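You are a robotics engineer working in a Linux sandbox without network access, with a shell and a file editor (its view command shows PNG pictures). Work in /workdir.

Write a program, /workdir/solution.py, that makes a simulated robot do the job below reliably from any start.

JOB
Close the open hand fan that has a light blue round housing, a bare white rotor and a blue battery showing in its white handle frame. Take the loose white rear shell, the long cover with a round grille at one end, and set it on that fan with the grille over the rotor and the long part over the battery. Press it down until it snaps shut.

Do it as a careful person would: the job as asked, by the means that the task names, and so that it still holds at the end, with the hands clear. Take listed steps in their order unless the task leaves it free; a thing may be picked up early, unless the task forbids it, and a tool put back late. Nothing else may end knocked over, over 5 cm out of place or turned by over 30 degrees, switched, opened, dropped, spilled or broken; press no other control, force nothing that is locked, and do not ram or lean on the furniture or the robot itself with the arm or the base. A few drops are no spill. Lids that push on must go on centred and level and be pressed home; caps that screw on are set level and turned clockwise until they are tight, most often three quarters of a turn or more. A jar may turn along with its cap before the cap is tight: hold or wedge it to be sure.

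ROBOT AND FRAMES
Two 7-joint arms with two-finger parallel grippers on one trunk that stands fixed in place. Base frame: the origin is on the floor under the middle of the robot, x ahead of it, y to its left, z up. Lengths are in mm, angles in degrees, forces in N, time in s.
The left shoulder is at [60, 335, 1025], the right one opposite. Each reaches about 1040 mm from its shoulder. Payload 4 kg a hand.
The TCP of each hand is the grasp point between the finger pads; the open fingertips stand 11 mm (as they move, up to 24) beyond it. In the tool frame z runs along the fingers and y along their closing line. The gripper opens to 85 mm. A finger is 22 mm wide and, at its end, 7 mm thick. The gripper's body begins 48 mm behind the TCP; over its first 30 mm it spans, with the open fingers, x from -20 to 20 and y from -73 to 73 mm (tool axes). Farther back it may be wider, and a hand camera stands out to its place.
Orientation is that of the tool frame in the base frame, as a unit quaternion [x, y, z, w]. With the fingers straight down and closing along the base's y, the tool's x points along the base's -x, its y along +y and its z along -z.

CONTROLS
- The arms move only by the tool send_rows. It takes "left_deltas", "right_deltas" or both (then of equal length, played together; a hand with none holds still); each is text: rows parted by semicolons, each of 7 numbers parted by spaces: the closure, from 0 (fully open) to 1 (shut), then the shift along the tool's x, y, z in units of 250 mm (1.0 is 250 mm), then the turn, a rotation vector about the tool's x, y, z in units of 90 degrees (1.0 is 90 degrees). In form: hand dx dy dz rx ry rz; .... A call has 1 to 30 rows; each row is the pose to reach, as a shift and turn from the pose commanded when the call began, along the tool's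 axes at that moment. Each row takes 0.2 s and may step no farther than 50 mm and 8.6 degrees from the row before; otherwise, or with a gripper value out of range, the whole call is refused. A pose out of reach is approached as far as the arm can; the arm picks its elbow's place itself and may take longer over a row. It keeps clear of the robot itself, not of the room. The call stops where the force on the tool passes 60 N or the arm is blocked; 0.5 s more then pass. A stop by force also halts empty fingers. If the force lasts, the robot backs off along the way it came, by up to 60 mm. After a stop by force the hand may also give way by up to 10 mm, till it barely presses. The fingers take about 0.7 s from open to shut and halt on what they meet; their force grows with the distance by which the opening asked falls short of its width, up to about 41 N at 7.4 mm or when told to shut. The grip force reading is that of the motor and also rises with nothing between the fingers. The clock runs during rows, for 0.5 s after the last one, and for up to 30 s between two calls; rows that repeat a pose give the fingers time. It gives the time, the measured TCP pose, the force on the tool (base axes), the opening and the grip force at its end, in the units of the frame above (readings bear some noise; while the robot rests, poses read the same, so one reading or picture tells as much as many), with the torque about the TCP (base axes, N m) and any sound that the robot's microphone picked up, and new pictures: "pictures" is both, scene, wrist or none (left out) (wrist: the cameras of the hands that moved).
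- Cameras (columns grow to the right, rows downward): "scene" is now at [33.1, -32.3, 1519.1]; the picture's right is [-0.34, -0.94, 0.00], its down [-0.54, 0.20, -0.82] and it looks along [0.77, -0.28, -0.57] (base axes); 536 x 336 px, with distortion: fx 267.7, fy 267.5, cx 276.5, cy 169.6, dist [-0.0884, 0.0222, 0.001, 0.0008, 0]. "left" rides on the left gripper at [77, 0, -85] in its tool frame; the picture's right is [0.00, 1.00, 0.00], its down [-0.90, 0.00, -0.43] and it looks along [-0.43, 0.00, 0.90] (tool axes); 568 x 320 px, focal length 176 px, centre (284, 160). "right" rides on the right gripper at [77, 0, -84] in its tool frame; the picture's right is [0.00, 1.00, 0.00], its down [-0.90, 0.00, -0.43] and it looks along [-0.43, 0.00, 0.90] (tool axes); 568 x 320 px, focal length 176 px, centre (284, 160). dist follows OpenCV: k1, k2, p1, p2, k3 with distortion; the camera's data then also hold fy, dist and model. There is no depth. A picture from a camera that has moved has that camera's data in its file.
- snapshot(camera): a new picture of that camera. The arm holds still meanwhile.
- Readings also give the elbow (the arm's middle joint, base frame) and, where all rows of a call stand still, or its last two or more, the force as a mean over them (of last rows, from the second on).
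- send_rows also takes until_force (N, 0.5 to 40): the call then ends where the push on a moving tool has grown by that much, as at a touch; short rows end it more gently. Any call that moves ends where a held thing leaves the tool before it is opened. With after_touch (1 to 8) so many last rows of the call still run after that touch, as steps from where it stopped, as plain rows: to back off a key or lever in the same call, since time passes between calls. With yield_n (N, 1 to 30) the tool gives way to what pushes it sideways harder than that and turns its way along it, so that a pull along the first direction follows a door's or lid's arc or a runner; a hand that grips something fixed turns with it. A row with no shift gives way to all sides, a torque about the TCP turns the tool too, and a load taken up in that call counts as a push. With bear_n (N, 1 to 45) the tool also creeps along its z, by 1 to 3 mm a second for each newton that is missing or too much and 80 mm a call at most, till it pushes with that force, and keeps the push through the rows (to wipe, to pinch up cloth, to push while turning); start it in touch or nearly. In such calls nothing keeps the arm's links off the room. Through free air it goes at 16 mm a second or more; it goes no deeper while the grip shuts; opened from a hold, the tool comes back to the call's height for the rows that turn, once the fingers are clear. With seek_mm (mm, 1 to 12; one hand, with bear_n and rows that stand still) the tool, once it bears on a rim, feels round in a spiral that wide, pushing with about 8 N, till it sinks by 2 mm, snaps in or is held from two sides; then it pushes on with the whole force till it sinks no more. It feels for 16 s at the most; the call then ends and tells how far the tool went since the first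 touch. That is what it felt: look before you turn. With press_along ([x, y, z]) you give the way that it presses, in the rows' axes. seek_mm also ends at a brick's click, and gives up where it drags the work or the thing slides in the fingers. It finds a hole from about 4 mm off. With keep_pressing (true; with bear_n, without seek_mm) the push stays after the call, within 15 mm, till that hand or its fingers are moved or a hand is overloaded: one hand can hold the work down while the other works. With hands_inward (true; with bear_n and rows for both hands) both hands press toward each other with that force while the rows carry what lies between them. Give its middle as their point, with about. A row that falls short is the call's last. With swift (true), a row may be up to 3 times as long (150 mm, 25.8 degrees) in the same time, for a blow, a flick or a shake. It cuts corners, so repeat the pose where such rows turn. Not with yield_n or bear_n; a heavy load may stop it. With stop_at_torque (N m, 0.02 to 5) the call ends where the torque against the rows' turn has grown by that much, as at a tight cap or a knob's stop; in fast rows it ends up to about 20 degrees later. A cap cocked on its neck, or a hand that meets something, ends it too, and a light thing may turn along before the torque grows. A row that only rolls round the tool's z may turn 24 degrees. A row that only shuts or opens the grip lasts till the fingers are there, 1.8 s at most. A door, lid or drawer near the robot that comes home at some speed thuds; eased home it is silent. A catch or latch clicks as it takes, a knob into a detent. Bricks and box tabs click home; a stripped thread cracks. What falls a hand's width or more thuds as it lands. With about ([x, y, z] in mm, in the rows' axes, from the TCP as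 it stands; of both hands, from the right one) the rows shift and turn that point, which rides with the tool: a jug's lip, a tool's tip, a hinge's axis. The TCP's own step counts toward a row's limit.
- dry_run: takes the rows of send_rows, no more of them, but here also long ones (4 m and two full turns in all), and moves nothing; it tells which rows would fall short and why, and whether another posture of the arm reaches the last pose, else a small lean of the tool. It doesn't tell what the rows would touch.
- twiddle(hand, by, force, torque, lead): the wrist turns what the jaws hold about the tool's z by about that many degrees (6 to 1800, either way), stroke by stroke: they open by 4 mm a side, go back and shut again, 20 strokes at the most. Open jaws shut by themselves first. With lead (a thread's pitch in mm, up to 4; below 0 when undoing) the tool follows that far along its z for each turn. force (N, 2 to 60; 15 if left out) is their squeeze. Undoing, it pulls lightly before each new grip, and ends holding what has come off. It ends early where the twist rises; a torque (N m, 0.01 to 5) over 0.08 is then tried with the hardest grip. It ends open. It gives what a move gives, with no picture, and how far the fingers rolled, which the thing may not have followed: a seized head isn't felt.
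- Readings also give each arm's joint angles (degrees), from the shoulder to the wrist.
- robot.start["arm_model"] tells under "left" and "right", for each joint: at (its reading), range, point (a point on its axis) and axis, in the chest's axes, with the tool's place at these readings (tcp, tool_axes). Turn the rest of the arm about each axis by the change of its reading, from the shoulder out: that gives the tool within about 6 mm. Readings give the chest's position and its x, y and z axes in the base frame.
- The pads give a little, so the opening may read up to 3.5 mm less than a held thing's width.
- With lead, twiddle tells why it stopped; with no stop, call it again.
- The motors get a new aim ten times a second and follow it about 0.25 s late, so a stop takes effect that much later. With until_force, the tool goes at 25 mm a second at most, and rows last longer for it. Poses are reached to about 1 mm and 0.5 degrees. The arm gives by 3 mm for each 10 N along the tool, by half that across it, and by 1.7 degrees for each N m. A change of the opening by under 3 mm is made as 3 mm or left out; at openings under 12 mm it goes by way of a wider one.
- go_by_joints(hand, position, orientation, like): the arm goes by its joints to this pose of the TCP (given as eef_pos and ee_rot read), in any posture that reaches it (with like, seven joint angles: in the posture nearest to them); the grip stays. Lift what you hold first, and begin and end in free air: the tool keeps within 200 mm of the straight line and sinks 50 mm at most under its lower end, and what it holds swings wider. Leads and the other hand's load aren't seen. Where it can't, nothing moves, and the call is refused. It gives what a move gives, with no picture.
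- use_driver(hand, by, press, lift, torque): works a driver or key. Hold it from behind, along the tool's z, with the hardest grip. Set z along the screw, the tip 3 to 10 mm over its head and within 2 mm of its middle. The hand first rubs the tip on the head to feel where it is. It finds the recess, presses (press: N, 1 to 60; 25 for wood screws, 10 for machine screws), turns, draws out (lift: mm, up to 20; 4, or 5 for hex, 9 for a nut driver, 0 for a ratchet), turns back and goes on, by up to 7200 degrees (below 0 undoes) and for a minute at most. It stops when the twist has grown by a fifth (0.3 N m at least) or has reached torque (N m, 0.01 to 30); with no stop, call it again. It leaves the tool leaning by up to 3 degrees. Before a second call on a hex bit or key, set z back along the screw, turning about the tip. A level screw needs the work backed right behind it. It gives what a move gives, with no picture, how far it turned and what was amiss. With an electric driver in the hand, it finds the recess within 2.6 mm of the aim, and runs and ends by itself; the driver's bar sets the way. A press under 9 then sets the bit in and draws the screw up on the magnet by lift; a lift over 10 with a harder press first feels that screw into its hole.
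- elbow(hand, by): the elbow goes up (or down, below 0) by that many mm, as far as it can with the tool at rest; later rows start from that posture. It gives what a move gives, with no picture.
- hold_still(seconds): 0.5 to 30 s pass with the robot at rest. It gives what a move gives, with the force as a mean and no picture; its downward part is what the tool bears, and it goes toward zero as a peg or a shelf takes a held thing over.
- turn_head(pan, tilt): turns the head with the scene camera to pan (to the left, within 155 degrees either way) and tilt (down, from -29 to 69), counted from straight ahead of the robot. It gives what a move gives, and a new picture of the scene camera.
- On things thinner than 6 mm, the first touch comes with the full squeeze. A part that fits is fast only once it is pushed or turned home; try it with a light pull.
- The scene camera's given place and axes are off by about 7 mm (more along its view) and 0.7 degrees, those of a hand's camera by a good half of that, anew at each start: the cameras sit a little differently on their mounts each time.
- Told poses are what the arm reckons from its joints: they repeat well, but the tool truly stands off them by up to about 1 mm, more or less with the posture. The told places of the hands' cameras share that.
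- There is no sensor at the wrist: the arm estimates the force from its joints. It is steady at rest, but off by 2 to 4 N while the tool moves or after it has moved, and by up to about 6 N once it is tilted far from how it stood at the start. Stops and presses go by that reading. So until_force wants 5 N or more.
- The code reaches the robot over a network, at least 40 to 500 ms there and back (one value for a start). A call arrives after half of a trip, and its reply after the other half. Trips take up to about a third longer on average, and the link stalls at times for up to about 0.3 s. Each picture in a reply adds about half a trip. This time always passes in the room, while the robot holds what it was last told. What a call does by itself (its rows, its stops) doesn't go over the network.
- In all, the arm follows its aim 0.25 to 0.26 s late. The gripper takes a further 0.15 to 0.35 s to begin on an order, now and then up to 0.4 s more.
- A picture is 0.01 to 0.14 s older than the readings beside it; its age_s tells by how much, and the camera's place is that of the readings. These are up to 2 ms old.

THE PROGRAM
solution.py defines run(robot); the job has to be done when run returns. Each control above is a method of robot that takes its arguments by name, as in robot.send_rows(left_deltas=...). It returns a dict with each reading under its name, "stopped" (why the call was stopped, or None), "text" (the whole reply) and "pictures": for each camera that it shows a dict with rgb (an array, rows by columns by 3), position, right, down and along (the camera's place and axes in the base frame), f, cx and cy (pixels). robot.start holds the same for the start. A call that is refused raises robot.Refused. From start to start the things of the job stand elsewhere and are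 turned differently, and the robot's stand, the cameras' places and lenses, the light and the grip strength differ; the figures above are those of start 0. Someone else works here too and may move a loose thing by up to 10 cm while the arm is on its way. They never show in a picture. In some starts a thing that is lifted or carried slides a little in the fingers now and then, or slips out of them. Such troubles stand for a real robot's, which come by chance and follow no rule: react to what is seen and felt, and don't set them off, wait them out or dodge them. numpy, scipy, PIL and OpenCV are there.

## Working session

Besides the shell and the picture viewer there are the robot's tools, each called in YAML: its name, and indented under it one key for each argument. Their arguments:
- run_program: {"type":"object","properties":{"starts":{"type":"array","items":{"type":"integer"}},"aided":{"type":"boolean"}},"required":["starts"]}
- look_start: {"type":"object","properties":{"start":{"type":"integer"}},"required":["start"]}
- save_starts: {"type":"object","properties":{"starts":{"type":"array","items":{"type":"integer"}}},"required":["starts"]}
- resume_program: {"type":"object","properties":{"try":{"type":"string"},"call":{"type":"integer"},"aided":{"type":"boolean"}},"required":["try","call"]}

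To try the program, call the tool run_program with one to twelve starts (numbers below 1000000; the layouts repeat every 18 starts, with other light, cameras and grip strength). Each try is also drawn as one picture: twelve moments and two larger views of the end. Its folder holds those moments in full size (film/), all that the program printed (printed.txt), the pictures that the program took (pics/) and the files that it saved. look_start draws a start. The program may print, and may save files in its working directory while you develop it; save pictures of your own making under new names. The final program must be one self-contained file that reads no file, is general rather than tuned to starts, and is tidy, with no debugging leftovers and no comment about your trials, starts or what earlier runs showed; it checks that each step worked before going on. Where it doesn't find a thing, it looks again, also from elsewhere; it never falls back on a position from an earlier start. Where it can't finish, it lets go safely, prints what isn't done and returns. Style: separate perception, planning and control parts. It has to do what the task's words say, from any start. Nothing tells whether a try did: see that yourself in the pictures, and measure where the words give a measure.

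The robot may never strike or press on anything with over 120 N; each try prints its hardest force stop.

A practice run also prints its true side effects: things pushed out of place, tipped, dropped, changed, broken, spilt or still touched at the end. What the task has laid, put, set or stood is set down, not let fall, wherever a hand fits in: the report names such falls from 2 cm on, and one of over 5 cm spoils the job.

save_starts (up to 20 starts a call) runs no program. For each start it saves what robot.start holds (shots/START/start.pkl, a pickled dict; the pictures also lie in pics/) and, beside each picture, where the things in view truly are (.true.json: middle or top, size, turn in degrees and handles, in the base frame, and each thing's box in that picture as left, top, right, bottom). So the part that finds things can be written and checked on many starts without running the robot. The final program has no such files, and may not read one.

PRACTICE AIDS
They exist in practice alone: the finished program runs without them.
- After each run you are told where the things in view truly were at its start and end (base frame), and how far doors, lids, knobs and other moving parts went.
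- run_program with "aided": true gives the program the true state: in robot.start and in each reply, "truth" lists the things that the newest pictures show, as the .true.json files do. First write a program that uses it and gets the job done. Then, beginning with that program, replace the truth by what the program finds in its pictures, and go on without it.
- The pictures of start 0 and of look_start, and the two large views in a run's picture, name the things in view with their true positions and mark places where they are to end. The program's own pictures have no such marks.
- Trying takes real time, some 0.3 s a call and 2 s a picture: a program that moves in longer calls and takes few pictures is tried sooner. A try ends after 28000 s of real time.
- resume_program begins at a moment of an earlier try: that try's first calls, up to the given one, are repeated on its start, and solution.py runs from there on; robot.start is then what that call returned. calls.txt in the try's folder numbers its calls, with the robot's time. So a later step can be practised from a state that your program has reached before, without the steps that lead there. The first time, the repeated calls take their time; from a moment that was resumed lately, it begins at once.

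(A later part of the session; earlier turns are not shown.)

View /workdir/dev/a.png

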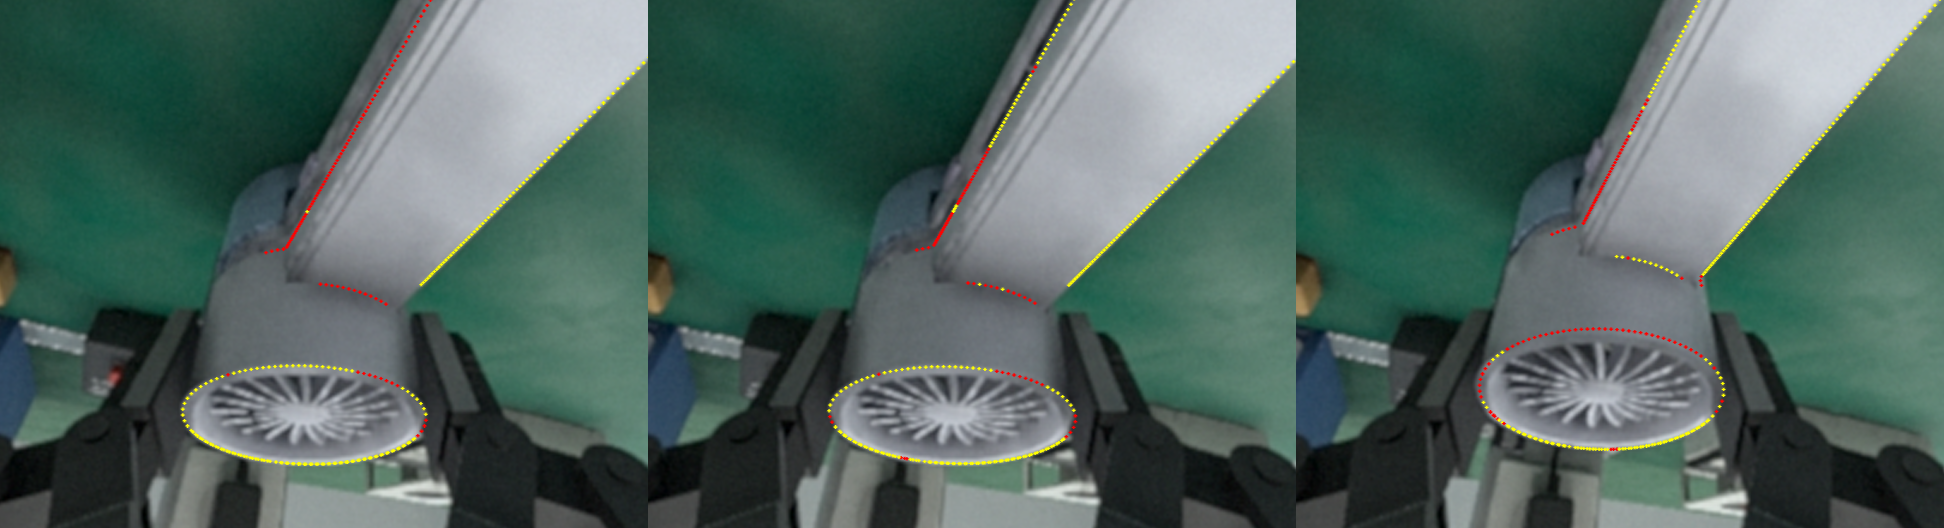

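run_program:
  starts: [112,113,114,115,116,117,118,119,120,121,122,123]

```text
start 112: the program ran to its end; ended at 73 s after 48 calls; force stops 0; side effects: none; picture: runs/038_start112/film.png
truly, at the start (base frame, mm): handle frame middle [786.0, -72.0, 781.0], turned -88.0 degrees; battery cell middle [751.0, -73.0, 777.0], turned -88.0 degrees; rear shell middle [733.0, 120.0, 779.0], turned -90.0 degrees
truly, at the end (base frame, mm): handle frame middle [789.0, -70.0, 781.0], turned -88.0 degrees; rear shell middle [789.0, -70.0, 793.0], turned -88.0 degrees; fan rotor middle [839.0, -69.0, 796.0], turned to 0.1 degrees (shut 0.0, open 360.0); battery cell middle [754.0, -71.0, 777.0], turned -88.0 degrees; open hand fan middle [842.0, -69.0, 776.0], turned -88.0 degrees; packed fan box middle [796.0, -255.0, 799.0], turned -90.0 degrees; charger switch middle [969.0, -112.0, 787.0], turned to -0.0 degrees (shut 0.0, open 20.0); cell charger middle [995.0, -90.0, 780.0], turned -90.0 degrees; rubber stamp middle [956.0, -235.0, 798.0], turned -90.0 degrees; cell charger cord middle [1066.0, -50.0, 769.0]; empty fan box middle [796.0, -365.0, 799.0], turned -90.0 degrees; second left small parts cabinet drawer middle [1075.0, -234.0, 935.0], slid to 0.0 (shut 0.0, open 125.0); top left small parts cabinet drawer middle [1075.0, -234.0, 1008.0], slid to 0.0 (shut 0.0, open 125.0); third left small parts cabinet drawer middle [1075.0, -234.0, 862.0], slid to 0.0 (shut 0.0, open 125.0); cell charger plug middle [1112.0, -10.0, 830.0], turned -90.0 degrees; box lid middle [796.0, -411.0, 881.0], turned to 100.0 degrees (shut 0.0, open 170.0)
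truly, parts that move: fan rotor turns from 0 (shut) to 360 (open) degrees: 0 at the start, 0 to 0.1 on the way, 0.1 at the end; box lid turns from 0 (shut) to 170 (open) degrees: 100 at the start, 100 to 100 on the way, 100 at the end; charger switch turns from 0 (shut) to 20 (open) degrees: -0 at the start, -0 to -0 on the way, -0 at the end; third left small parts cabinet drawer slides from 0 (shut) to 125 (open) mm: 0 at the start, 0 to 0 on the way, 0 at the end; top second small parts cabinet drawer slides from 0 (shut) to 125 (open) mm: 0 at the start, 0 to 0 on the way, 0 at the end; driver lever turns from 0 (shut) to 7 (open) degrees: -0 at the start, -0 to -0 on the way, -0 at the end; top left small parts cabinet drawer slides from 0 (shut) to 125 (open) mm: 0 at the start, 0 to 0 on the way, 0 at the end; second left small parts cabinet drawer slides from 0 (shut) to 125 (open) mm: 0 at the start, 0 to 0 on the way, 0 at the end
The shell has snapped shut on the fan.

start 113: the program ran to its end; ended at 116 s after 59 calls; force stops 0; side effects: none; picture: runs/038_start113/film.png
truly, at the start (base frame, mm): handle frame middle [786.0, -72.0, 781.0], turned -88.0 degrees; box lid middle [775.0, -365.0, 881.0], turned to 100.0 degrees (shut 0.0, open 170.0); packed fan box middle [775.0, -209.0, 799.0], turned -90.0 degrees; empty fan box middle [775.0, -319.0, 799.0], turned -90.0 degrees; rear shell middle [733.0, 120.0, 779.0], turned -90.0 degrees; battery cell middle [751.0, -73.0, 777.0], turned -88.0 degrees; driver lever middle [831.0, 303.0, 802.0], turned to -0.0 degrees (shut 0.0, open 7.0); electric screwdriver middle [822.0, 300.0, 778.0], turned -71.0 degrees; fan rotor middle [836.0, -70.0, 796.0], turned to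 0.0 degrees (shut 0.0, open 360.0); wiping cloth middle [741.0, -512.0, 763.0], its own corners [[663.0, -439.0, 767.0], [669.0, -586.0, 763.0], [816.0, -584.0, 764.0], [810.0, -436.0, 763.0]], 100% lying open; open hand fan middle [838.0, -70.0, 776.0], turned -88.0 degrees
truly, at the end (base frame, mm): handle frame middle [790.0, -71.0, 781.0], turned -90.0 degrees; rear shell middle [790.0, -71.0, 793.0], turned -90.0 degrees; fan rotor middle [840.0, -71.0, 796.0], turned to 0.1 degrees (shut 0.0, open 360.0); battery cell middle [755.0, -71.0, 777.0], turned -90.0 degrees; open hand fan middle [842.0, -71.0, 776.0], turned -90.0 degrees; packed fan box middle [775.0, -209.0, 799.0], turned -90.0 degrees; charger switch middle [969.0, -112.0, 787.0], turned to -0.0 degrees (shut 0.0, open 20.0); rubber stamp middle [935.0, -189.0, 798.0], turned -90.0 degrees; cell charger middle [995.0, -90.0, 780.0], turned -90.0 degrees; empty fan box middle [775.0, -319.0, 799.0], turned -90.0 degrees; box lid middle [775.0, -365.0, 881.0], turned to 100.0 degrees (shut 0.0, open 170.0); cell charger cord middle [1066.0, -50.0, 769.0]; second left small parts cabinet drawer middle [1075.0, -234.0, 935.0], slid to 0.0 (shut 0.0, open 125.0); top left small parts cabinet drawer middle [1075.0, -234.0, 1008.0], slid to 0.0 (shut 0.0, open 125.0); third left small parts cabinet drawer middle [1075.0, -234.0, 862.0], slid to 0.0 (shut 0.0, open 125.0); cell charger plug middle [1112.0, -10.0, 830.0], turned -90.0 degrees
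truly, parts that move: box lid turns from 0 (shut) to 170 (open) degrees: 100 at the start, 100 to 100 on the way, 100 at the end; driver lever turns from 0 (shut) to 7 (open) degrees: -0 at the start, -0 to -0 on the way, -0 at the end; fan rotor turns from 0 (shut) to 360 (open) degrees: 0 at the start, 0 to 0.1 on the way, 0.1 at the end; top left small parts cabinet drawer slides from 0 (shut) to 125 (open) mm: 0 at the start, 0 to 0 on the way, 0 at the end; second left small parts cabinet drawer slides from 0 (shut) to 125 (open) mm: 0 at the start, 0 to 0 on the way, 0 at the end; third left small parts cabinet drawer slides from 0 (shut) to 125 (open) mm: 0 at the start, 0 to 0 on the way, 0 at the end; charger switch turns from 0 (shut) to 20 (open) degrees: -0 at the start, -0 to -0 on the way, -0 at the end; fan button slides from 0 (shut) to 1 (open) mm: -0 at the start, -0 to -0 on the way, -0 at the end
The shell has snapped shut on the fan.

start 114: the program ran to its end; ended at 90 s after 59 calls; force stops 0; side effects: none; picture: runs/038_start114/film.png
truly, at the start (base frame, mm): handle frame middle [786.0, -72.0, 781.0], turned -88.0 degrees; rear shell middle [733.0, 120.0, 779.0], turned -90.0 degrees; driver lever middle [831.0, 303.0, 802.0], turned to -0.0 degrees (shut 0.0, open 7.0); electric screwdriver middle [822.0, 300.0, 778.0], turned -71.0 degrees; battery cell middle [751.0, -73.0, 777.0], turned -88.0 degrees
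truly, at the end (base frame, mm): handle frame middle [790.0, -72.0, 781.0], turned -88.0 degrees; rear shell middle [790.0, -72.0, 793.0], turned -89.0 degrees; fan rotor middle [840.0, -70.0, 796.0], turned to -0.0 degrees (shut 0.0, open 360.0); battery cell middle [755.0, -73.0, 777.0], turned -88.0 degrees; open hand fan middle [842.0, -70.0, 776.0], turned -88.0 degrees; packed fan box middle [815.0, -255.0, 799.0], turned -90.0 degrees; charger switch middle [969.0, -112.0, 787.0], turned to -0.0 degrees (shut 0.0, open 20.0); cell charger middle [995.0, -90.0, 780.0], turned -90.0 degrees; rubber stamp middle [975.0, -235.0, 798.0], turned -90.0 degrees; cell charger cord middle [1066.0, -50.0, 769.0]; second left small parts cabinet drawer middle [1075.0, -234.0, 935.0], slid to 0.0 (shut 0.0, open 125.0); empty fan box middle [815.0, -365.0, 799.0], turned -90.0 degrees; top left small parts cabinet drawer middle [1075.0, -234.0, 1008.0], slid to 0.0 (shut 0.0, open 125.0); third left small parts cabinet drawer middle [1075.0, -234.0, 862.0], slid to 0.0 (shut 0.0, open 125.0); cell charger plug middle [1112.0, -10.0, 830.0], turned -90.0 degrees; box lid middle [815.0, -411.0, 881.0], turned to 100.0 degrees (shut 0.0, open 170.0)
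truly, parts that move: driver lever turns from 0 (shut) to 7 (open) degrees: -0 at the start, -0 to -0 on the way, -0 at the end; fan rotor turns from 0 (shut) to 360 (open) degrees: 0 at the start, 0 to 0 on the way, -0 at the end; box lid turns from 0 (shut) to 170 (open) degrees: 100 at the start, 100 to 100 on the way, 100 at the end; top left small parts cabinet drawer slides from 0 (shut) to 125 (open) mm: 0 at the start, 0 to 0 on the way, 0 at the end; second left small parts cabinet drawer slides from 0 (shut) to 125 (open) mm: 0 at the start, 0 to 0 on the way, 0 at the end; third left small parts cabinet drawer slides from 0 (shut) to 125 (open) mm: 0 at the start, 0 to 0 on the way, 0 at the end; charger switch turns from 0 (shut) to 20 (open) degrees: -0 at the start, -0 to -0 on the way, -0 at the end; bottom left small parts cabinet drawer slides from 0 (shut) to 125 (open) mm: 0 at the start, 0 to 0 on the way, 0 at the end
The shell has snapped shut on the fan.

start 115: the program ran to its end; ended at 80 s after 50 calls; force stops 0; side effects: none; picture: runs/038_start115/film.png
truly, at the start (base frame, mm): handle frame middle [786.0, -22.0, 781.0], turned -88.0 degrees; packed fan box middle [775.0, -157.0, 799.0], turned -90.0 degrees; box lid middle [775.0, -313.0, 881.0], turned to 100.0 degrees (shut 0.0, open 170.0); battery cell middle [751.0, -23.0, 777.0], turned -88.0 degrees; rear shell middle [733.0, 170.0, 779.0], turned -90.0 degrees; empty fan box middle [775.0, -267.0, 799.0], turned -90.0 degrees; driver lever middle [831.0, 353.0, 802.0], turned to -0.0 degrees (shut 0.0, open 7.0); fan rotor middle [836.0, -20.0, 796.0], turned to 0.0 degrees (shut 0.0, open 360.0); electric screwdriver middle [822.0, 350.0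, 778.0], turned -71.0 degrees; open hand fan middle [838.0, -20.0, 776.0], turned -88.0 degrees
truly, at the end (base frame, mm): handle frame middle [790.0, -23.0, 781.0], turned -88.0 degrees; rear shell middle [790.0, -23.0, 793.0], turned -88.0 degrees; open hand fan middle [842.0, -21.0, 776.0], turned -88.0 degrees; packed fan box middle [775.0, -157.0, 799.0], turned -90.0 degrees; rubber stamp middle [935.0, -137.0, 798.0], turned -90.0 degrees; charger switch middle [969.0, -62.0, 787.0], turned to -0.0 degrees (shut 0.0, open 20.0); cell charger middle [995.0, -40.0, 780.0], turned -90.0 degrees; empty fan box middle [775.0, -267.0, 799.0], turned -90.0 degrees; box lid middle [775.0, -313.0, 881.0], turned to 100.0 degrees (shut 0.0, open 170.0); cell charger cord middle [1066.0, 0.0, 769.0]; second left small parts cabinet drawer middle [1075.0, -185.0, 935.0], slid to 0.0 (shut 0.0, open 125.0); top left small parts cabinet drawer middle [1075.0, -185.0, 1008.0], slid to 0.0 (shut 0.0, open 125.0); third left small parts cabinet drawer middle [1075.0, -185.0, 862.0], slid to 0.0 (shut 0.0, open 125.0); cell charger plug middle [1112.0, 40.0, 830.0], turned -90.0 degrees; bottom left small parts cabinet drawer middle [1075.0, -185.0, 789.0], slid to 0.0 (shut 0.0, open 125.0); air speed tester middle [1054.0, 192.0, 778.0], turned -90.0 degrees
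truly, parts that move: box lid turns from 0 (shut) to 170 (open) degrees: 100 at the start, 100 to 100 on the way, 100 at the end; driver lever turns from 0 (shut) to 7 (open) degrees: -0 at the start, -0 to -0 on the way, -0 at the end; fan rotor turns from 0 (shut) to 360 (open) degrees: 0 at the start, 0 to 0.1 on the way, 0.1 at the end; charger switch turns from 0 (shut) to 20 (open) degrees: -0 at the start, -0 to -0 on the way, -0 at the end; top left small parts cabinet drawer slides from 0 (shut) to 125 (open) mm: 0 at the start, 0 to 0 on the way, 0 at the end; second left small parts cabinet drawer slides from 0 (shut) to 125 (open) mm: 0 at the start, 0 to 0 on the way, 0 at the end; third left small parts cabinet drawer slides from 0 (shut) to 125 (open) mm: 0 at the start, 0 to 0 on the way, 0 at the end; direction slide slides from 0 (shut) to 6 (open) mm: 0 at the start, 0 to 0 on the way, 0 at the end
The shell has snapped shut on the fan.

start 116: the program ran to its end; ended at 90 s after 49 calls; force stops 0; side effects: none; picture: runs/038_start116/film.png
truly, at the start (base frame, mm): handle frame middle [786.0, -72.0, 781.0], turned -88.0 degrees; packed fan box middle [775.0, -217.0, 799.0], turned -90.0 degrees; box lid middle [775.0, -373.0, 881.0], turned to 100.0 degrees (shut 0.0, open 170.0); battery cell middle [751.0, -73.0, 777.0], turned -88.0 degrees; empty fan box middle [775.0, -327.0, 799.0], turned -90.0 degrees; fan rotor middle [836.0, -70.0, 796.0], turned to 0.0 degrees (shut 0.0, open 360.0); open hand fan middle [838.0, -70.0, 776.0], turned -88.0 degrees; rear shell middle [733.0, 120.0, 779.0], turned -90.0 degrees
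truly, at the end (base frame, mm): handle frame middle [791.0, -71.0, 781.0], turned -88.0 degrees; rear shell middle [790.0, -71.0, 793.0], turned -88.0 degrees; fan rotor middle [840.0, -69.0, 796.0], turned to -0.0 degrees (shut 0.0, open 360.0); battery cell middle [756.0, -72.0, 777.0], turned -88.0 degrees; open hand fan middle [843.0, -69.0, 776.0], turned -88.0 degrees; packed fan box middle [775.0, -217.0, 799.0], turned -90.0 degrees; charger switch middle [969.0, -112.0, 787.0], turned to -0.0 degrees (shut 0.0, open 20.0); rubber stamp middle [935.0, -197.0, 798.0], turned -90.0 degrees; cell charger middle [995.0, -90.0, 780.0], turned -90.0 degrees; empty fan box middle [775.0, -327.0, 799.0], turned -90.0 degrees; box lid middle [775.0, -373.0, 881.0], turned to 100.0 degrees (shut 0.0, open 170.0); cell charger cord middle [1066.0, -50.0, 769.0]; second left small parts cabinet drawer middle [1075.0, -235.0, 935.0], slid to 0.0 (shut 0.0, open 125.0); top left small parts cabinet drawer middle [1075.0, -235.0, 1008.0], slid to 0.0 (shut 0.0, open 125.0); cell charger plug middle [1112.0, -10.0, 830.0], turned -90.0 degrees; third left small parts cabinet drawer middle [1075.0, -235.0, 862.0], slid to 0.0 (shut 0.0, open 125.0)
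truly, parts that move: box lid turns from 0 (shut) to 170 (open) degrees: 100 at the start, 100 to 100 on the way, 100 at the end; fan rotor turns from 0 (shut) to 360 (open) degrees: 0 at the start, 0 to 0.1 on the way, -0 at the end; driver lever turns from 0 (shut) to 7 (open) degrees: -0 at the start, -0 to -0 on the way, -0 at the end; charger switch turns from 0 (shut) to 20 (open) degrees: -0 at the start, -0 to -0 on the way, -0 at the end; top left small parts cabinet drawer slides from 0 (shut) to 125 (open) mm: 0 at the start, 0 to 0 on the way, 0 at the end; second left small parts cabinet drawer slides from 0 (shut) to 125 (open) mm: 0 at the start, 0 to 0 on the way, 0 at the end; third left small parts cabinet drawer slides from 0 (shut) to 125 (open) mm: 0 at the start, 0 to 0 on the way, 0 at the end; fan button slides from 0 (shut) to 1 (open) mm: -0 at the start, -0 to -0 on the way, -0 at the end
The shell has snapped shut on the fan.

start 117: the program ran to its end; ended at 77 s after 48 calls; force stops 0; side effects: none; picture: runs/038_start117/film.png
truly, at the start (base frame, mm): handle frame middle [786.0, -22.0, 781.0], turned -88.0 degrees; box lid middle [741.0, -361.0, 881.0], turned to 100.0 degrees (shut 0.0, open 170.0); packed fan box middle [741.0, -205.0, 799.0], turned -90.0 degrees; empty fan box middle [741.0, -315.0, 799.0], turned -90.0 degrees; rear shell middle [733.0, 170.0, 779.0], turned -90.0 degrees; battery cell middle [751.0, -23.0, 777.0], turned -88.0 degrees; driver lever middle [831.0, 353.0, 802.0], turned to -0.0 degrees (shut 0.0, open 7.0); wiping cloth middle [741.0, -463.0, 763.0], its own corners [[663.0, -389.0, 767.0], [669.0, -536.0, 763.0], [816.0, -534.0, 764.0], [810.0, -386.0,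 763.0]], 100% lying open
truly, at the end (base frame, mm): handle frame middle [789.0, -22.0, 781.0], turned -88.0 degrees; rear shell middle [789.0, -22.0, 793.0], turned -88.0 degrees; open hand fan middle [842.0, -21.0, 776.0], turned -88.0 degrees; packed fan box middle [741.0, -205.0, 799.0], turned -90.0 degrees; charger switch middle [969.0, -62.0, 787.0], turned to -0.0 degrees (shut 0.0, open 20.0); rubber stamp middle [901.0, -185.0, 798.0], turned -90.0 degrees; cell charger middle [995.0, -40.0, 780.0], turned -90.0 degrees; box lid middle [741.0, -361.0, 881.0], turned to 100.0 degrees (shut 0.0, open 170.0); empty fan box middle [741.0, -315.0, 799.0], turned -90.0 degrees; cell charger cord middle [1066.0, 0.0, 769.0]; second left small parts cabinet drawer middle [1075.0, -185.0, 935.0], slid to 0.0 (shut 0.0, open 125.0); top left small parts cabinet drawer middle [1075.0, -185.0, 1008.0], slid to 0.0 (shut 0.0, open 125.0); third left small parts cabinet drawer middle [1075.0, -185.0, 862.0], slid to 0.0 (shut 0.0, open 125.0); cell charger plug middle [1112.0, 40.0, 830.0], turned -90.0 degrees; bottom left small parts cabinet drawer middle [1075.0, -185.0, 789.0], slid to 0.0 (shut 0.0, open 125.0); air speed tester middle [1054.0, 192.0, 778.0], turned -90.0 degrees
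truly, parts that move: box lid turns from 0 (shut) to 170 (open) degrees: 100 at the start, 100 to 100 on the way, 100 at the end; driver lever turns from 0 (shut) to 7 (open) degrees: -0 at the start, -0 to -0 on the way, -0 at the end; fan rotor turns from 0 (shut) to 360 (open) degrees: 0 at the start, 0 to 0 on the way, 0 at the end; charger switch turns from 0 (shut) to 20 (open) degrees: -0 at the start, -0 to -0 on the way, -0 at the end; top left small parts cabinet drawer slides from 0 (shut) to 125 (open) mm: 0 at the start, 0 to 0 on the way, 0 at the end; second left small parts cabinet drawer slides from 0 (shut) to 125 (open) mm: 0 at the start, 0 to 0 on the way, 0 at the end; top second small parts cabinet drawer slides from 0 (shut) to 125 (open) mm: 0 at the start, 0 to 0 on the way, 0 at the end; third left small parts cabinet drawer slides from 0 (shut) to 125 (open) mm: 0 at the start, 0 to 0 on the way, 0 at the end
The shell has snapped shut on the fan.

start 118: the program ran to its end; ended at 115 s after 68 calls; force stops 0; side effects: none; picture: runs/038_start118/film.png
truly, at the start (base frame, mm): handle frame middle [786.0, -72.0, 781.0], turned -88.0 degrees; box lid middle [727.0, -411.0, 881.0], turned to 100.0 degrees (shut 0.0, open 170.0); packed fan box middle [727.0, -255.0, 799.0], turned -90.0 degrees; empty fan box middle [727.0, -365.0, 799.0], turned -90.0 degrees; battery cell middle [751.0, -73.0, 777.0], turned -88.0 degrees; rear shell middle [733.0, 120.0, 779.0], turned -90.0 degrees
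truly, at the end (base frame, mm): handle frame middle [790.0, -72.0, 781.0], turned -91.0 degrees; rear shell middle [789.0, -72.0, 793.0], turned -91.0 degrees; fan rotor middle [839.0, -72.0, 796.0], turned to 0.3 degrees (shut 0.0, open 360.0); battery cell middle [755.0, -71.0, 777.0], turned -91.0 degrees; open hand fan middle [842.0, -72.0, 776.0], turned -91.0 degrees; packed fan box middle [727.0, -255.0, 799.0], turned -90.0 degrees; charger switch middle [969.0, -112.0, 787.0], turned to -0.0 degrees (shut 0.0, open 20.0); rubber stamp middle [887.0, -235.0, 798.0], turned -90.0 degrees; cell charger middle [995.0, -90.0, 780.0], turned -90.0 degrees; cell charger cord middle [1066.0, -50.0, 769.0]; second left small parts cabinet drawer middle [1075.0, -235.0, 935.0], slid to 0.0 (shut 0.0, open 125.0); empty fan box middle [727.0, -365.0, 799.0], turned -90.0 degrees; top left small parts cabinet drawer middle [1075.0, -235.0, 1008.0], slid to 0.0 (shut 0.0, open 125.0); third left small parts cabinet drawer middle [1075.0, -235.0, 862.0], slid to 0.0 (shut 0.0, open 125.0); cell charger plug middle [1112.0, -10.0, 830.0], turned -90.0 degrees; box lid middle [727.0, -411.0, 881.0], turned to 100.0 degrees (shut 0.0, open 170.0)
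truly, parts that move: box lid turns from 0 (shut) to 170 (open) degrees: 100 at the start, 100 to 100 on the way, 100 at the end; driver lever turns from 0 (shut) to 7 (open) degrees: -0 at the start, -0 to -0 on the way, -0 at the end; fan rotor turns from 0 (shut) to 360 (open) degrees: 0 at the start, 0 to 0.3 on the way, 0.3 at the end; charger switch turns from 0 (shut) to 20 (open) degrees: -0 at the start, -0 to -0 on the way, -0 at the end; top left small parts cabinet drawer slides from 0 (shut) to 125 (open) mm: 0 at the start, 0 to 0 on the way, 0 at the end; second left small parts cabinet drawer slides from 0 (shut) to 125 (open) mm: 0 at the start, 0 to 0 on the way, 0 at the end; third left small parts cabinet drawer slides from 0 (shut) to 125 (open) mm: 0 at the start, 0 to 0 on the way, 0 at the end; bottom left small parts cabinet drawer slides from 0 (shut) to 125 (open) mm: 0 at the start, 0 to 0 on the way, 0 at the end
The shell has snapped shut on the fan.

start 119: the program ran to its end; ended at 84 s after 49 calls; force stops 0; side effects: none; picture: runs/038_start119/film.png
truly, at the start (base frame, mm): handle frame middle [786.0, -122.0, 781.0], turned -88.0 degrees; battery cell middle [751.0, -123.0, 777.0], turned -88.0 degrees; packed fan box middle [775.0, -275.0, 799.0], turned -90.0 degrees; box lid middle [775.0, -431.0, 881.0], turned to 100.0 degrees (shut 0.0, open 170.0); rear shell middle [733.0, 70.0, 779.0], turned -90.0 degrees; fan rotor middle [836.0, -120.0, 796.0], turned to 0.0 degrees (shut 0.0, open 360.0); empty fan box middle [775.0, -385.0, 799.0], turned -90.0 degrees; open hand fan middle [838.0, -120.0, 776.0], turned -88.0 degrees; driver lever middle [831.0, 253.0, 802.0], turned to -0.0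 degrees (shut 0.0, open 7.0); electric screwdriver middle [822.0, 250.0, 778.0], turned -71.0 degrees
truly, at the end (base frame, mm): handle frame middle [790.0, -121.0, 781.0], turned -88.0 degrees; rear shell middle [790.0, -121.0, 793.0], turned -88.0 degrees; fan rotor middle [840.0, -119.0, 796.0], turned to 0.2 degrees (shut 0.0, open 360.0); battery cell middle [756.0, -122.0, 777.0], turned -88.0 degrees; open hand fan middle [843.0, -119.0, 776.0], turned -88.0 degrees; packed fan box middle [775.0, -275.0, 799.0], turned -90.0 degrees; charger switch middle [969.0, -162.0, 787.0], turned to -0.0 degrees (shut 0.0, open 20.0); rubber stamp middle [935.0, -255.0, 798.0], turned -90.0 degrees; cell charger middle [995.0, -140.0, 780.0], turned -90.0 degrees; empty fan box middle [775.0, -385.0, 799.0], turned -90.0 degrees; box lid middle [775.0, -431.0, 881.0], turned to 100.0 degrees (shut 0.0, open 170.0); cell charger cord middle [1066.0, -100.0, 769.0]; second left small parts cabinet drawer middle [1075.0, -284.0, 935.0], slid to 0.0 (shut 0.0, open 125.0); top left small parts cabinet drawer middle [1075.0, -284.0, 1008.0], slid to 0.0 (shut 0.0, open 125.0); third left small parts cabinet drawer middle [1075.0, -284.0, 862.0], slid to 0.0 (shut 0.0, open 125.0); cell charger plug middle [1112.0, -60.0, 830.0], turned -90.0 degrees
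truly, parts that move: box lid turns from 0 (shut) to 170 (open) degrees: 100 at the start, 100 to 100 on the way, 100 at the end; fan rotor turns from 0 (shut) to 360 (open) degrees: 0 at the start, 0 to 0.2 on the way, 0.2 at the end; driver lever turns from 0 (shut) to 7 (open) degrees: -0 at the start, -0 to -0 on the way, -0 at the end; charger switch turns from 0 (shut) to 20 (open) degrees: -0 at the start, -0 to -0 on the way, -0 at the end; top left small parts cabinet drawer slides from 0 (shut) to 125 (open) mm: 0 at the start, 0 to 0 on the way, 0 at the end; second left small parts cabinet drawer slides from 0 (shut) to 125 (open) mm: 0 at the start, 0 to 0 on the way, 0 at the end; third left small parts cabinet drawer slides from 0 (shut) to 125 (open) mm: 0 at the start, 0 to 0 on the way, 0 at the end; bottom left small parts cabinet drawer slides from 0 (shut) to 125 (open) mm: 0 at the start, 0 to 0 on the way, 0 at the end
The shell has snapped shut on the fan.

start 120: the program ran to its end; ended at 87 s after 48 calls; force stops 0; side effects: none; picture: runs/038_start120/film.png
truly, at the start (base frame, mm): handle frame middle [736.0, -122.0, 781.0], turned -88.0 degrees; packed fan box middle [682.0, -305.0, 799.0], turned -90.0 degrees; rear shell middle [683.0, 70.0, 779.0], turned -90.0 degrees; box lid middle [682.0, -461.0, 881.0], turned to 100.0 degrees (shut 0.0, open 170.0); battery cell middle [701.0, -123.0, 777.0], turned -88.0 degrees; driver lever middle [781.0, 253.0, 802.0], turned to -0.0 degrees (shut 0.0, open 7.0); electric screwdriver middle [772.0, 250.0, 778.0], turned -71.0 degrees; empty fan box middle [682.0, -415.0, 799.0], turned -90.0 degrees; fan rotor middle [786.0, -120.0, 796.0], turned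 to 0.0 degrees (shut 0.0, open 360.0); open hand fan middle [788.0, -120.0, 776.0], turned -88.0 degrees; rubber stamp middle [842.0, -285.0, 798.0], turned -90.0 degrees
truly, at the end (base frame, mm): handle frame middle [739.0, -122.0, 781.0], turned -89.0 degrees; rear shell middle [738.0, -122.0, 793.0], turned -89.0 degrees; fan rotor middle [788.0, -121.0, 796.0], turned to 0.0 degrees (shut 0.0, open 360.0); battery cell middle [704.0, -123.0, 777.0], turned -89.0 degrees; open hand fan middle [791.0, -121.0, 776.0], turned -89.0 degrees; packed fan box middle [682.0, -305.0, 799.0], turned -90.0 degrees; charger switch middle [919.0, -162.0, 787.0], turned to -0.0 degrees (shut 0.0, open 20.0); rubber stamp middle [842.0, -285.0, 798.0], turned -90.0 degrees; cell charger middle [945.0, -140.0, 780.0], turned -90.0 degrees; second left small parts cabinet drawer middle [1025.0, -285.0, 935.0], slid to 0.0 (shut 0.0, open 125.0); cell charger cord middle [1016.0, -100.0, 769.0]; empty fan box middle [682.0, -415.0, 799.0], turned -90.0 degrees; top left small parts cabinet drawer middle [1025.0, -285.0, 1008.0], slid to 0.0 (shut 0.0, open 125.0); third left small parts cabinet drawer middle [1025.0, -285.0, 862.0], slid to 0.0 (shut 0.0, open 125.0); cell charger plug middle [1062.0, -60.0, 830.0], turned -90.0 degrees; box lid middle [682.0, -461.0, 881.0], turned to 100.0 degrees (shut 0.0, open 170.0)
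truly, parts that move: box lid turns from 0 (shut) to 170 (open) degrees: 100 at the start, 100 to 100 on the way, 100 at the end; driver lever turns from 0 (shut) to 7 (open) degrees: -0 at the start, -0 to -0 on the way, -0 at the end; fan rotor turns from 0 (shut) to 360 (open) degrees: 0 at the start, 0 to 0 on the way, 0 at the end; charger switch turns from 0 (shut) to 20 (open) degrees: -0 at the start, -0 to -0 on the way, -0 at the end; top left small parts cabinet drawer slides from 0 (shut) to 125 (open) mm: 0 at the start, 0 to 0 on the way, 0 at the end; second left small parts cabinet drawer slides from 0 (shut) to 125 (open) mm: 0 at the start, 0 to 0 on the way, 0 at the end; third left small parts cabinet drawer slides from 0 (shut) to 125 (open) mm: 0 at the start, 0 to 0 on the way, 0 at the end; bottom left small parts cabinet drawer slides from 0 (shut) to 125 (open) mm: 0 at the start, 0 to 0 on the way, 0 at the end
The shell has snapped shut on the fan.

start 121: the program ran to its end; ended at 90 s after 49 calls; force stops 0; side effects: none; picture: runs/038_start121/film.png
truly, at the start (base frame, mm): handle frame middle [786.0, -72.0, 781.0], turned -88.0 degrees; box lid middle [775.0, -358.0, 881.0], turned to 100.0 degrees (shut 0.0, open 170.0); packed fan box middle [775.0, -202.0, 799.0], turned -90.0 degrees; empty fan box middle [775.0, -312.0, 799.0], turned -90.0 degrees; battery cell middle [751.0, -73.0, 777.0], turned -88.0 degrees; rear shell middle [733.0, 120.0, 779.0], turned -90.0 degrees; driver lever middle [831.0, 303.0, 802.0], turned to -0.0 degrees (shut 0.0, open 7.0); electric screwdriver middle [822.0, 300.0, 778.0], turned -71.0 degrees; fan rotor middle [836.0, -70.0, 796.0], turned to 0.0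 degrees (shut 0.0, open 360.0); wiping cloth middle [741.0, -513.0, 763.0], its own corners [[663.0, -439.0, 767.0], [669.0, -586.0, 763.0], [816.0, -584.0, 764.0], [810.0, -436.0, 763.0]], 100% lying open
truly, at the end (base frame, mm): handle frame middle [789.0, -73.0, 781.0], turned -87.0 degrees; rear shell middle [789.0, -73.0, 793.0], turned -87.0 degrees; open hand fan middle [841.0, -71.0, 776.0], turned -87.0 degrees; packed fan box middle [775.0, -202.0, 799.0], turned -90.0 degrees; rubber stamp middle [935.0, -182.0, 798.0], turned -90.0 degrees; charger switch middle [969.0, -112.0, 787.0], turned to -0.0 degrees (shut 0.0, open 20.0); cell charger middle [995.0, -90.0, 780.0], turned -90.0 degrees; empty fan box middle [775.0, -312.0, 799.0], turned -90.0 degrees; box lid middle [775.0, -358.0, 881.0], turned to 100.0 degrees (shut 0.0, open 170.0); cell charger cord middle [1066.0, -50.0, 769.0]; second left small parts cabinet drawer middle [1075.0, -235.0, 935.0], slid to 0.0 (shut 0.0, open 125.0); top left small parts cabinet drawer middle [1075.0, -235.0, 1008.0], slid to 0.0 (shut 0.0, open 125.0); third left small parts cabinet drawer middle [1075.0, -235.0, 862.0], slid to 0.0 (shut 0.0, open 125.0); cell charger plug middle [1112.0, -10.0, 830.0], turned -90.0 degrees; bottom left small parts cabinet drawer middle [1075.0, -235.0, 789.0], slid to 0.0 (shut 0.0, open 125.0); air speed tester middle [1054.0, 142.0, 778.0], turned -90.0 degrees
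truly, parts that move: box lid turns from 0 (shut) to 170 (open) degrees: 100 at the start, 100 to 100 on the way, 100 at the end; driver lever turns from 0 (shut) to 7 (open) degrees: -0 at the start, -0 to -0 on the way, -0 at the end; fan rotor turns from 0 (shut) to 360 (open) degrees: 0 at the start, 0 to 0.1 on the way, 0.1 at the end; top left small parts cabinet drawer slides from 0 (shut) to 125 (open) mm: 0 at the start, 0 to 0 on the way, 0 at the end; second left small parts cabinet drawer slides from 0 (shut) to 125 (open) mm: 0 at the start, 0 to 0 on the way, 0 at the end; third left small parts cabinet drawer slides from 0 (shut) to 125 (open) mm: 0 at the start, 0 to 0 on the way, 0 at the end; charger switch turns from 0 (shut) to 20 (open) degrees: -0 at the start, -0 to -0 on the way, -0 at the end; direction slide slides from 0 (shut) to 6 (open) mm: 0 at the start, 0 to 0 on the way, 0 at the end
The shell has snapped shut on the fan.

start 122: the program ran to its end; ended at 80 s after 50 calls; force stops 0; side effects: none; picture: runs/038_start122/film.png
truly, at the start (base frame, mm): handle frame middle [786.0, -22.0, 781.0], turned -88.0 degrees; packed fan box middle [742.0, -205.0, 799.0], turned -90.0 degrees; battery cell middle [751.0, -23.0, 777.0], turned -88.0 degrees; box lid middle [742.0, -361.0, 881.0], turned to 100.0 degrees (shut 0.0, open 170.0); rear shell middle [733.0, 170.0, 779.0], turned -90.0 degrees; empty fan box middle [742.0, -315.0, 799.0], turned -90.0 degrees; fan rotor middle [836.0, -20.0, 796.0], turned to 0.0 degrees (shut 0.0, open 360.0); open hand fan middle [838.0, -20.0, 776.0], turned -88.0 degrees; driver lever middle [831.0, 353.0, 802.0], turned to -0.0 degrees (shut 0.0, open 7.0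); electric screwdriver middle [822.0, 350.0, 778.0], turned -71.0 degrees; rubber stamp middle [902.0, -185.0, 798.0], turned -90.0 degrees
truly, at the end (base frame, mm): handle frame middle [791.0, -21.0, 781.0], turned -88.0 degrees; rear shell middle [791.0, -21.0, 793.0], turned -88.0 degrees; open hand fan middle [843.0, -19.0, 776.0], turned -88.0 degrees; packed fan box middle [742.0, -205.0, 799.0], turned -90.0 degrees; charger switch middle [969.0, -62.0, 787.0], turned to -0.0 degrees (shut 0.0, open 20.0); rubber stamp middle [902.0, -185.0, 798.0], turned -90.0 degrees; cell charger middle [995.0, -40.0, 780.0], turned -90.0 degrees; box lid middle [742.0, -361.0, 881.0], turned to 100.0 degrees (shut 0.0, open 170.0); cell charger cord middle [1066.0, 0.0, 769.0]; empty fan box middle [742.0, -315.0, 799.0], turned -90.0 degrees; second left small parts cabinet drawer middle [1075.0, -185.0, 935.0], slid to 0.0 (shut 0.0, open 125.0); top left small parts cabinet drawer middle [1075.0, -185.0, 1008.0], slid to 0.0 (shut 0.0, open 125.0); third left small parts cabinet drawer middle [1075.0, -185.0, 862.0], slid to 0.0 (shut 0.0, open 125.0); cell charger plug middle [1112.0, 40.0, 830.0], turned -90.0 degrees; bottom left small parts cabinet drawer middle [1075.0, -185.0, 789.0], slid to 0.0 (shut 0.0, open 125.0); air speed tester middle [1054.0, 192.0, 778.0], turned -90.0 degrees
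truly, parts that move: box lid turns from 0 (shut) to 170 (open) degrees: 100 at the start, 100 to 100 on the way, 100 at the end; fan rotor turns from 0 (shut) to 360 (open) degrees: 0 at the start, 0 to 0.1 on the way, 0.1 at the end; driver lever turns from 0 (shut) to 7 (open) degrees: -0 at the start, -0 to -0 on the way, -0 at the end; charger switch turns from 0 (shut) to 20 (open) degrees: -0 at the start, -0 to -0 on the way, -0 at the end; top left small parts cabinet drawer slides from 0 (shut) to 125 (open) mm: 0 at the start, 0 to 0 on the way, 0 at the end; second left small parts cabinet drawer slides from 0 (shut) to 125 (open) mm: 0 at the start, 0 to 0 on the way, 0 at the end; third left small parts cabinet drawer slides from 0 (shut) to 125 (open) mm: 0 at the start, 0 to 0 on the way, 0 at the end; direction slide slides from 0 (shut) to 6 (open) mm: 0 at the start, 0 to 0 on the way, 0 at the end
The shell has snapped shut on the fan.

start 123: the program ran to its end; ended at 75 s after 48 calls; force stops 0; side effects: none; picture: runs/038_start123/film.png
truly, at the start (base frame, mm): handle frame middle [786.0, -72.0, 781.0], turned -88.0 degrees; packed fan box middle [775.0, -218.0, 799.0], turned -90.0 degrees; battery cell middle [751.0, -73.0, 777.0], turned -88.0 degrees; box lid middle [775.0, -374.0, 881.0], turned to 100.0 degrees (shut 0.0, open 170.0); empty fan box middle [775.0, -328.0, 799.0], turned -90.0 degrees; fan rotor middle [836.0, -70.0, 796.0], turned to 0.0 degrees (shut 0.0, open 360.0); rear shell middle [733.0, 120.0, 779.0], turned -90.0 degrees; open hand fan middle [838.0, -70.0, 776.0], turned -88.0 degrees
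truly, at the end (base frame, mm): handle frame middle [789.0, -71.0, 781.0], turned -88.0 degrees; rear shell middle [789.0, -71.0, 793.0], turned -89.0 degrees; fan rotor middle [839.0, -70.0, 796.0], turned to 0.1 degrees (shut 0.0, open 360.0); battery cell middle [754.0, -72.0, 777.0], turned -88.0 degrees; open hand fan middle [841.0, -70.0, 776.0], turned -88.0 degrees; packed fan box middle [775.0, -218.0, 799.0], turned -90.0 degrees; charger switch middle [969.0, -112.0, 787.0], turned to -0.0 degrees (shut 0.0, open 20.0); rubber stamp middle [935.0, -198.0, 798.0], turned -90.0 degrees; cell charger middle [995.0, -90.0, 780.0], turned -90.0 degrees; empty fan box middle [775.0, -328.0, 799.0], turned -90.0 degrees; box lid middle [775.0, -374.0, 881.0], turned to 100.0 degrees (shut 0.0, open 170.0); cell charger cord middle [1066.0, -50.0, 769.0]; second left small parts cabinet drawer middle [1075.0, -235.0, 935.0], slid to 0.0 (shut 0.0, open 125.0); top left small parts cabinet drawer middle [1075.0, -235.0, 1008.0], slid to 0.0 (shut 0.0, open 125.0); cell charger plug middle [1112.0, -10.0, 830.0], turned -90.0 degrees; third left small parts cabinet drawer middle [1075.0, -235.0, 862.0], slid to 0.0 (shut 0.0, open 125.0)
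truly, parts that move: box lid turns from 0 (shut) to 170 (open) degrees: 100 at the start, 100 to 100 on the way, 100 at the end; fan rotor turns from 0 (shut) to 360 (open) degrees: 0 at the start, 0 to 0.1 on the way, 0.1 at the end; top left small parts cabinet drawer slides from 0 (shut) to 125 (open) mm: 0 at the start, 0 to 0 on the way, 0 at the end; second left small parts cabinet drawer slides from 0 (shut) to 125 (open) mm: 0 at the start, 0 to 0 on the way, 0 at the end; third left small parts cabinet drawer slides from 0 (shut) to 125 (open) mm: 0 at the start, 0 to 0 on the way, 0 at the end; driver lever turns from 0 (shut) to 7 (open) degrees: -0 at the start, -0 to -0 on the way, -0 at the end; charger switch turns from 0 (shut) to 20 (open) degrees: -0 at the start, -0 to -0 on the way, -0 at the end; fan button slides from 0 (shut) to 1 (open) mm: -0 at the start, -0 to -0 on the way, -0 at the end
The shell has snapped shut on the fan.
```

```bash
cd /workdir; python3 dev/sm.py 038 | cut -c1-330
```

```text
start112 r 1 30 | f70(-0 1 -5 0 -1 -0) s99 s85 s86 s80 f96 s86 f93 s84 s85 c81(x-2 p-1 y-0) pinch33.9 SNAP17.9
start113 r 1 30 | f83 s84 s84 s85 s81(3 2 -0 3 -6 0) f94 s85 f94 s88 s68 s79 f92(-0 -1 -0 -0 0 -2) s87 f91 s91 s79 c79(x-2 p-2 y-0) pinch34.0 SNAP17.8
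start114 r 1 30 | f68 s99 s88 s92 s88 f98 s87 f93 s89 s90 s93 f96 s88 f94 s89 s88 c87(x0 p-1 y0) pinch34.0 SNAP22.
start115 l -1 30 | f96(-3 -2 1 1 -1 0) s99 s94 s98 s79 f99 s85 f98 s86 s88 c90(x-2 p2 y-1) pinch34.0 SNAP23.3
start116 r 1 30 | f74(-1 0 -2 0 -0 -0) s99 s89 s87 s85 f96 s81 f96 s81 s81 c91(x-2 p0 y-0) pinch34.0 SNAP17.3
start117 l -1 30 | f99 s99 s94 s99 s86 f99 s97 f97 s92 s98 c84(x1 p-0 y-0) pinch34.1 SNAP15.4
start118 r 1 30 | f69(1 -0 -2 -0 -1 -0) s99 s85 s86(-0 1 -1 2 -3 2) s80(2 1 -1 1 -2 1) f90 s81 f89 s91 s76 s81 f86 s82 f91 s90 s76 s80(-7 -3 -6 1 -3 2) f92 s81 f81 s85 s71(-4 -3 2 -0 3 1) c81(x-2 p-1 y0) pinch34.0 SNAP17.3
start119 r 1 30 | f72(-2 0 2 -0 -0 -0) s99 s82 s83 s74 f93 s88 f94 s84 s86 c81(x-2 p-1 y-0) pinch34.0 SNAP19.6
start120 r 1 30 | f68 s99 s85 s82 s74 f88 s79 f89 s78 s79 c79(x-2 p-1 y0) pinch33.9 SNAP16.8
start121 l -1 30 | f75(0 -3 -4 0 -0 -0) s98 s94 s100 s83(2 -1 -0 -2 -3 0) f98 s87 f97 s93 s92 c81(x-3 p2 y-0) pinch34.0 SNAP20.4
start122 l -1 30 | f99(-2 -1 0 0 -0 0) s100 s93 s99(4 -2 -1 -4 -8 1) s93(2 -1 -0 -2 -3 -2) f100 s93 f99 s94 s80 c88(x-1 p2 y-0) pinch34.0 SNAP22.2
start123 r 1 30 | f67(-1 0 -2 0 -0 0) s96 s89 s88 s85 f96 s88 f98 s83 s81 c82(x-3 p-2 y-0) pinch33.9 SNAP18.7
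```

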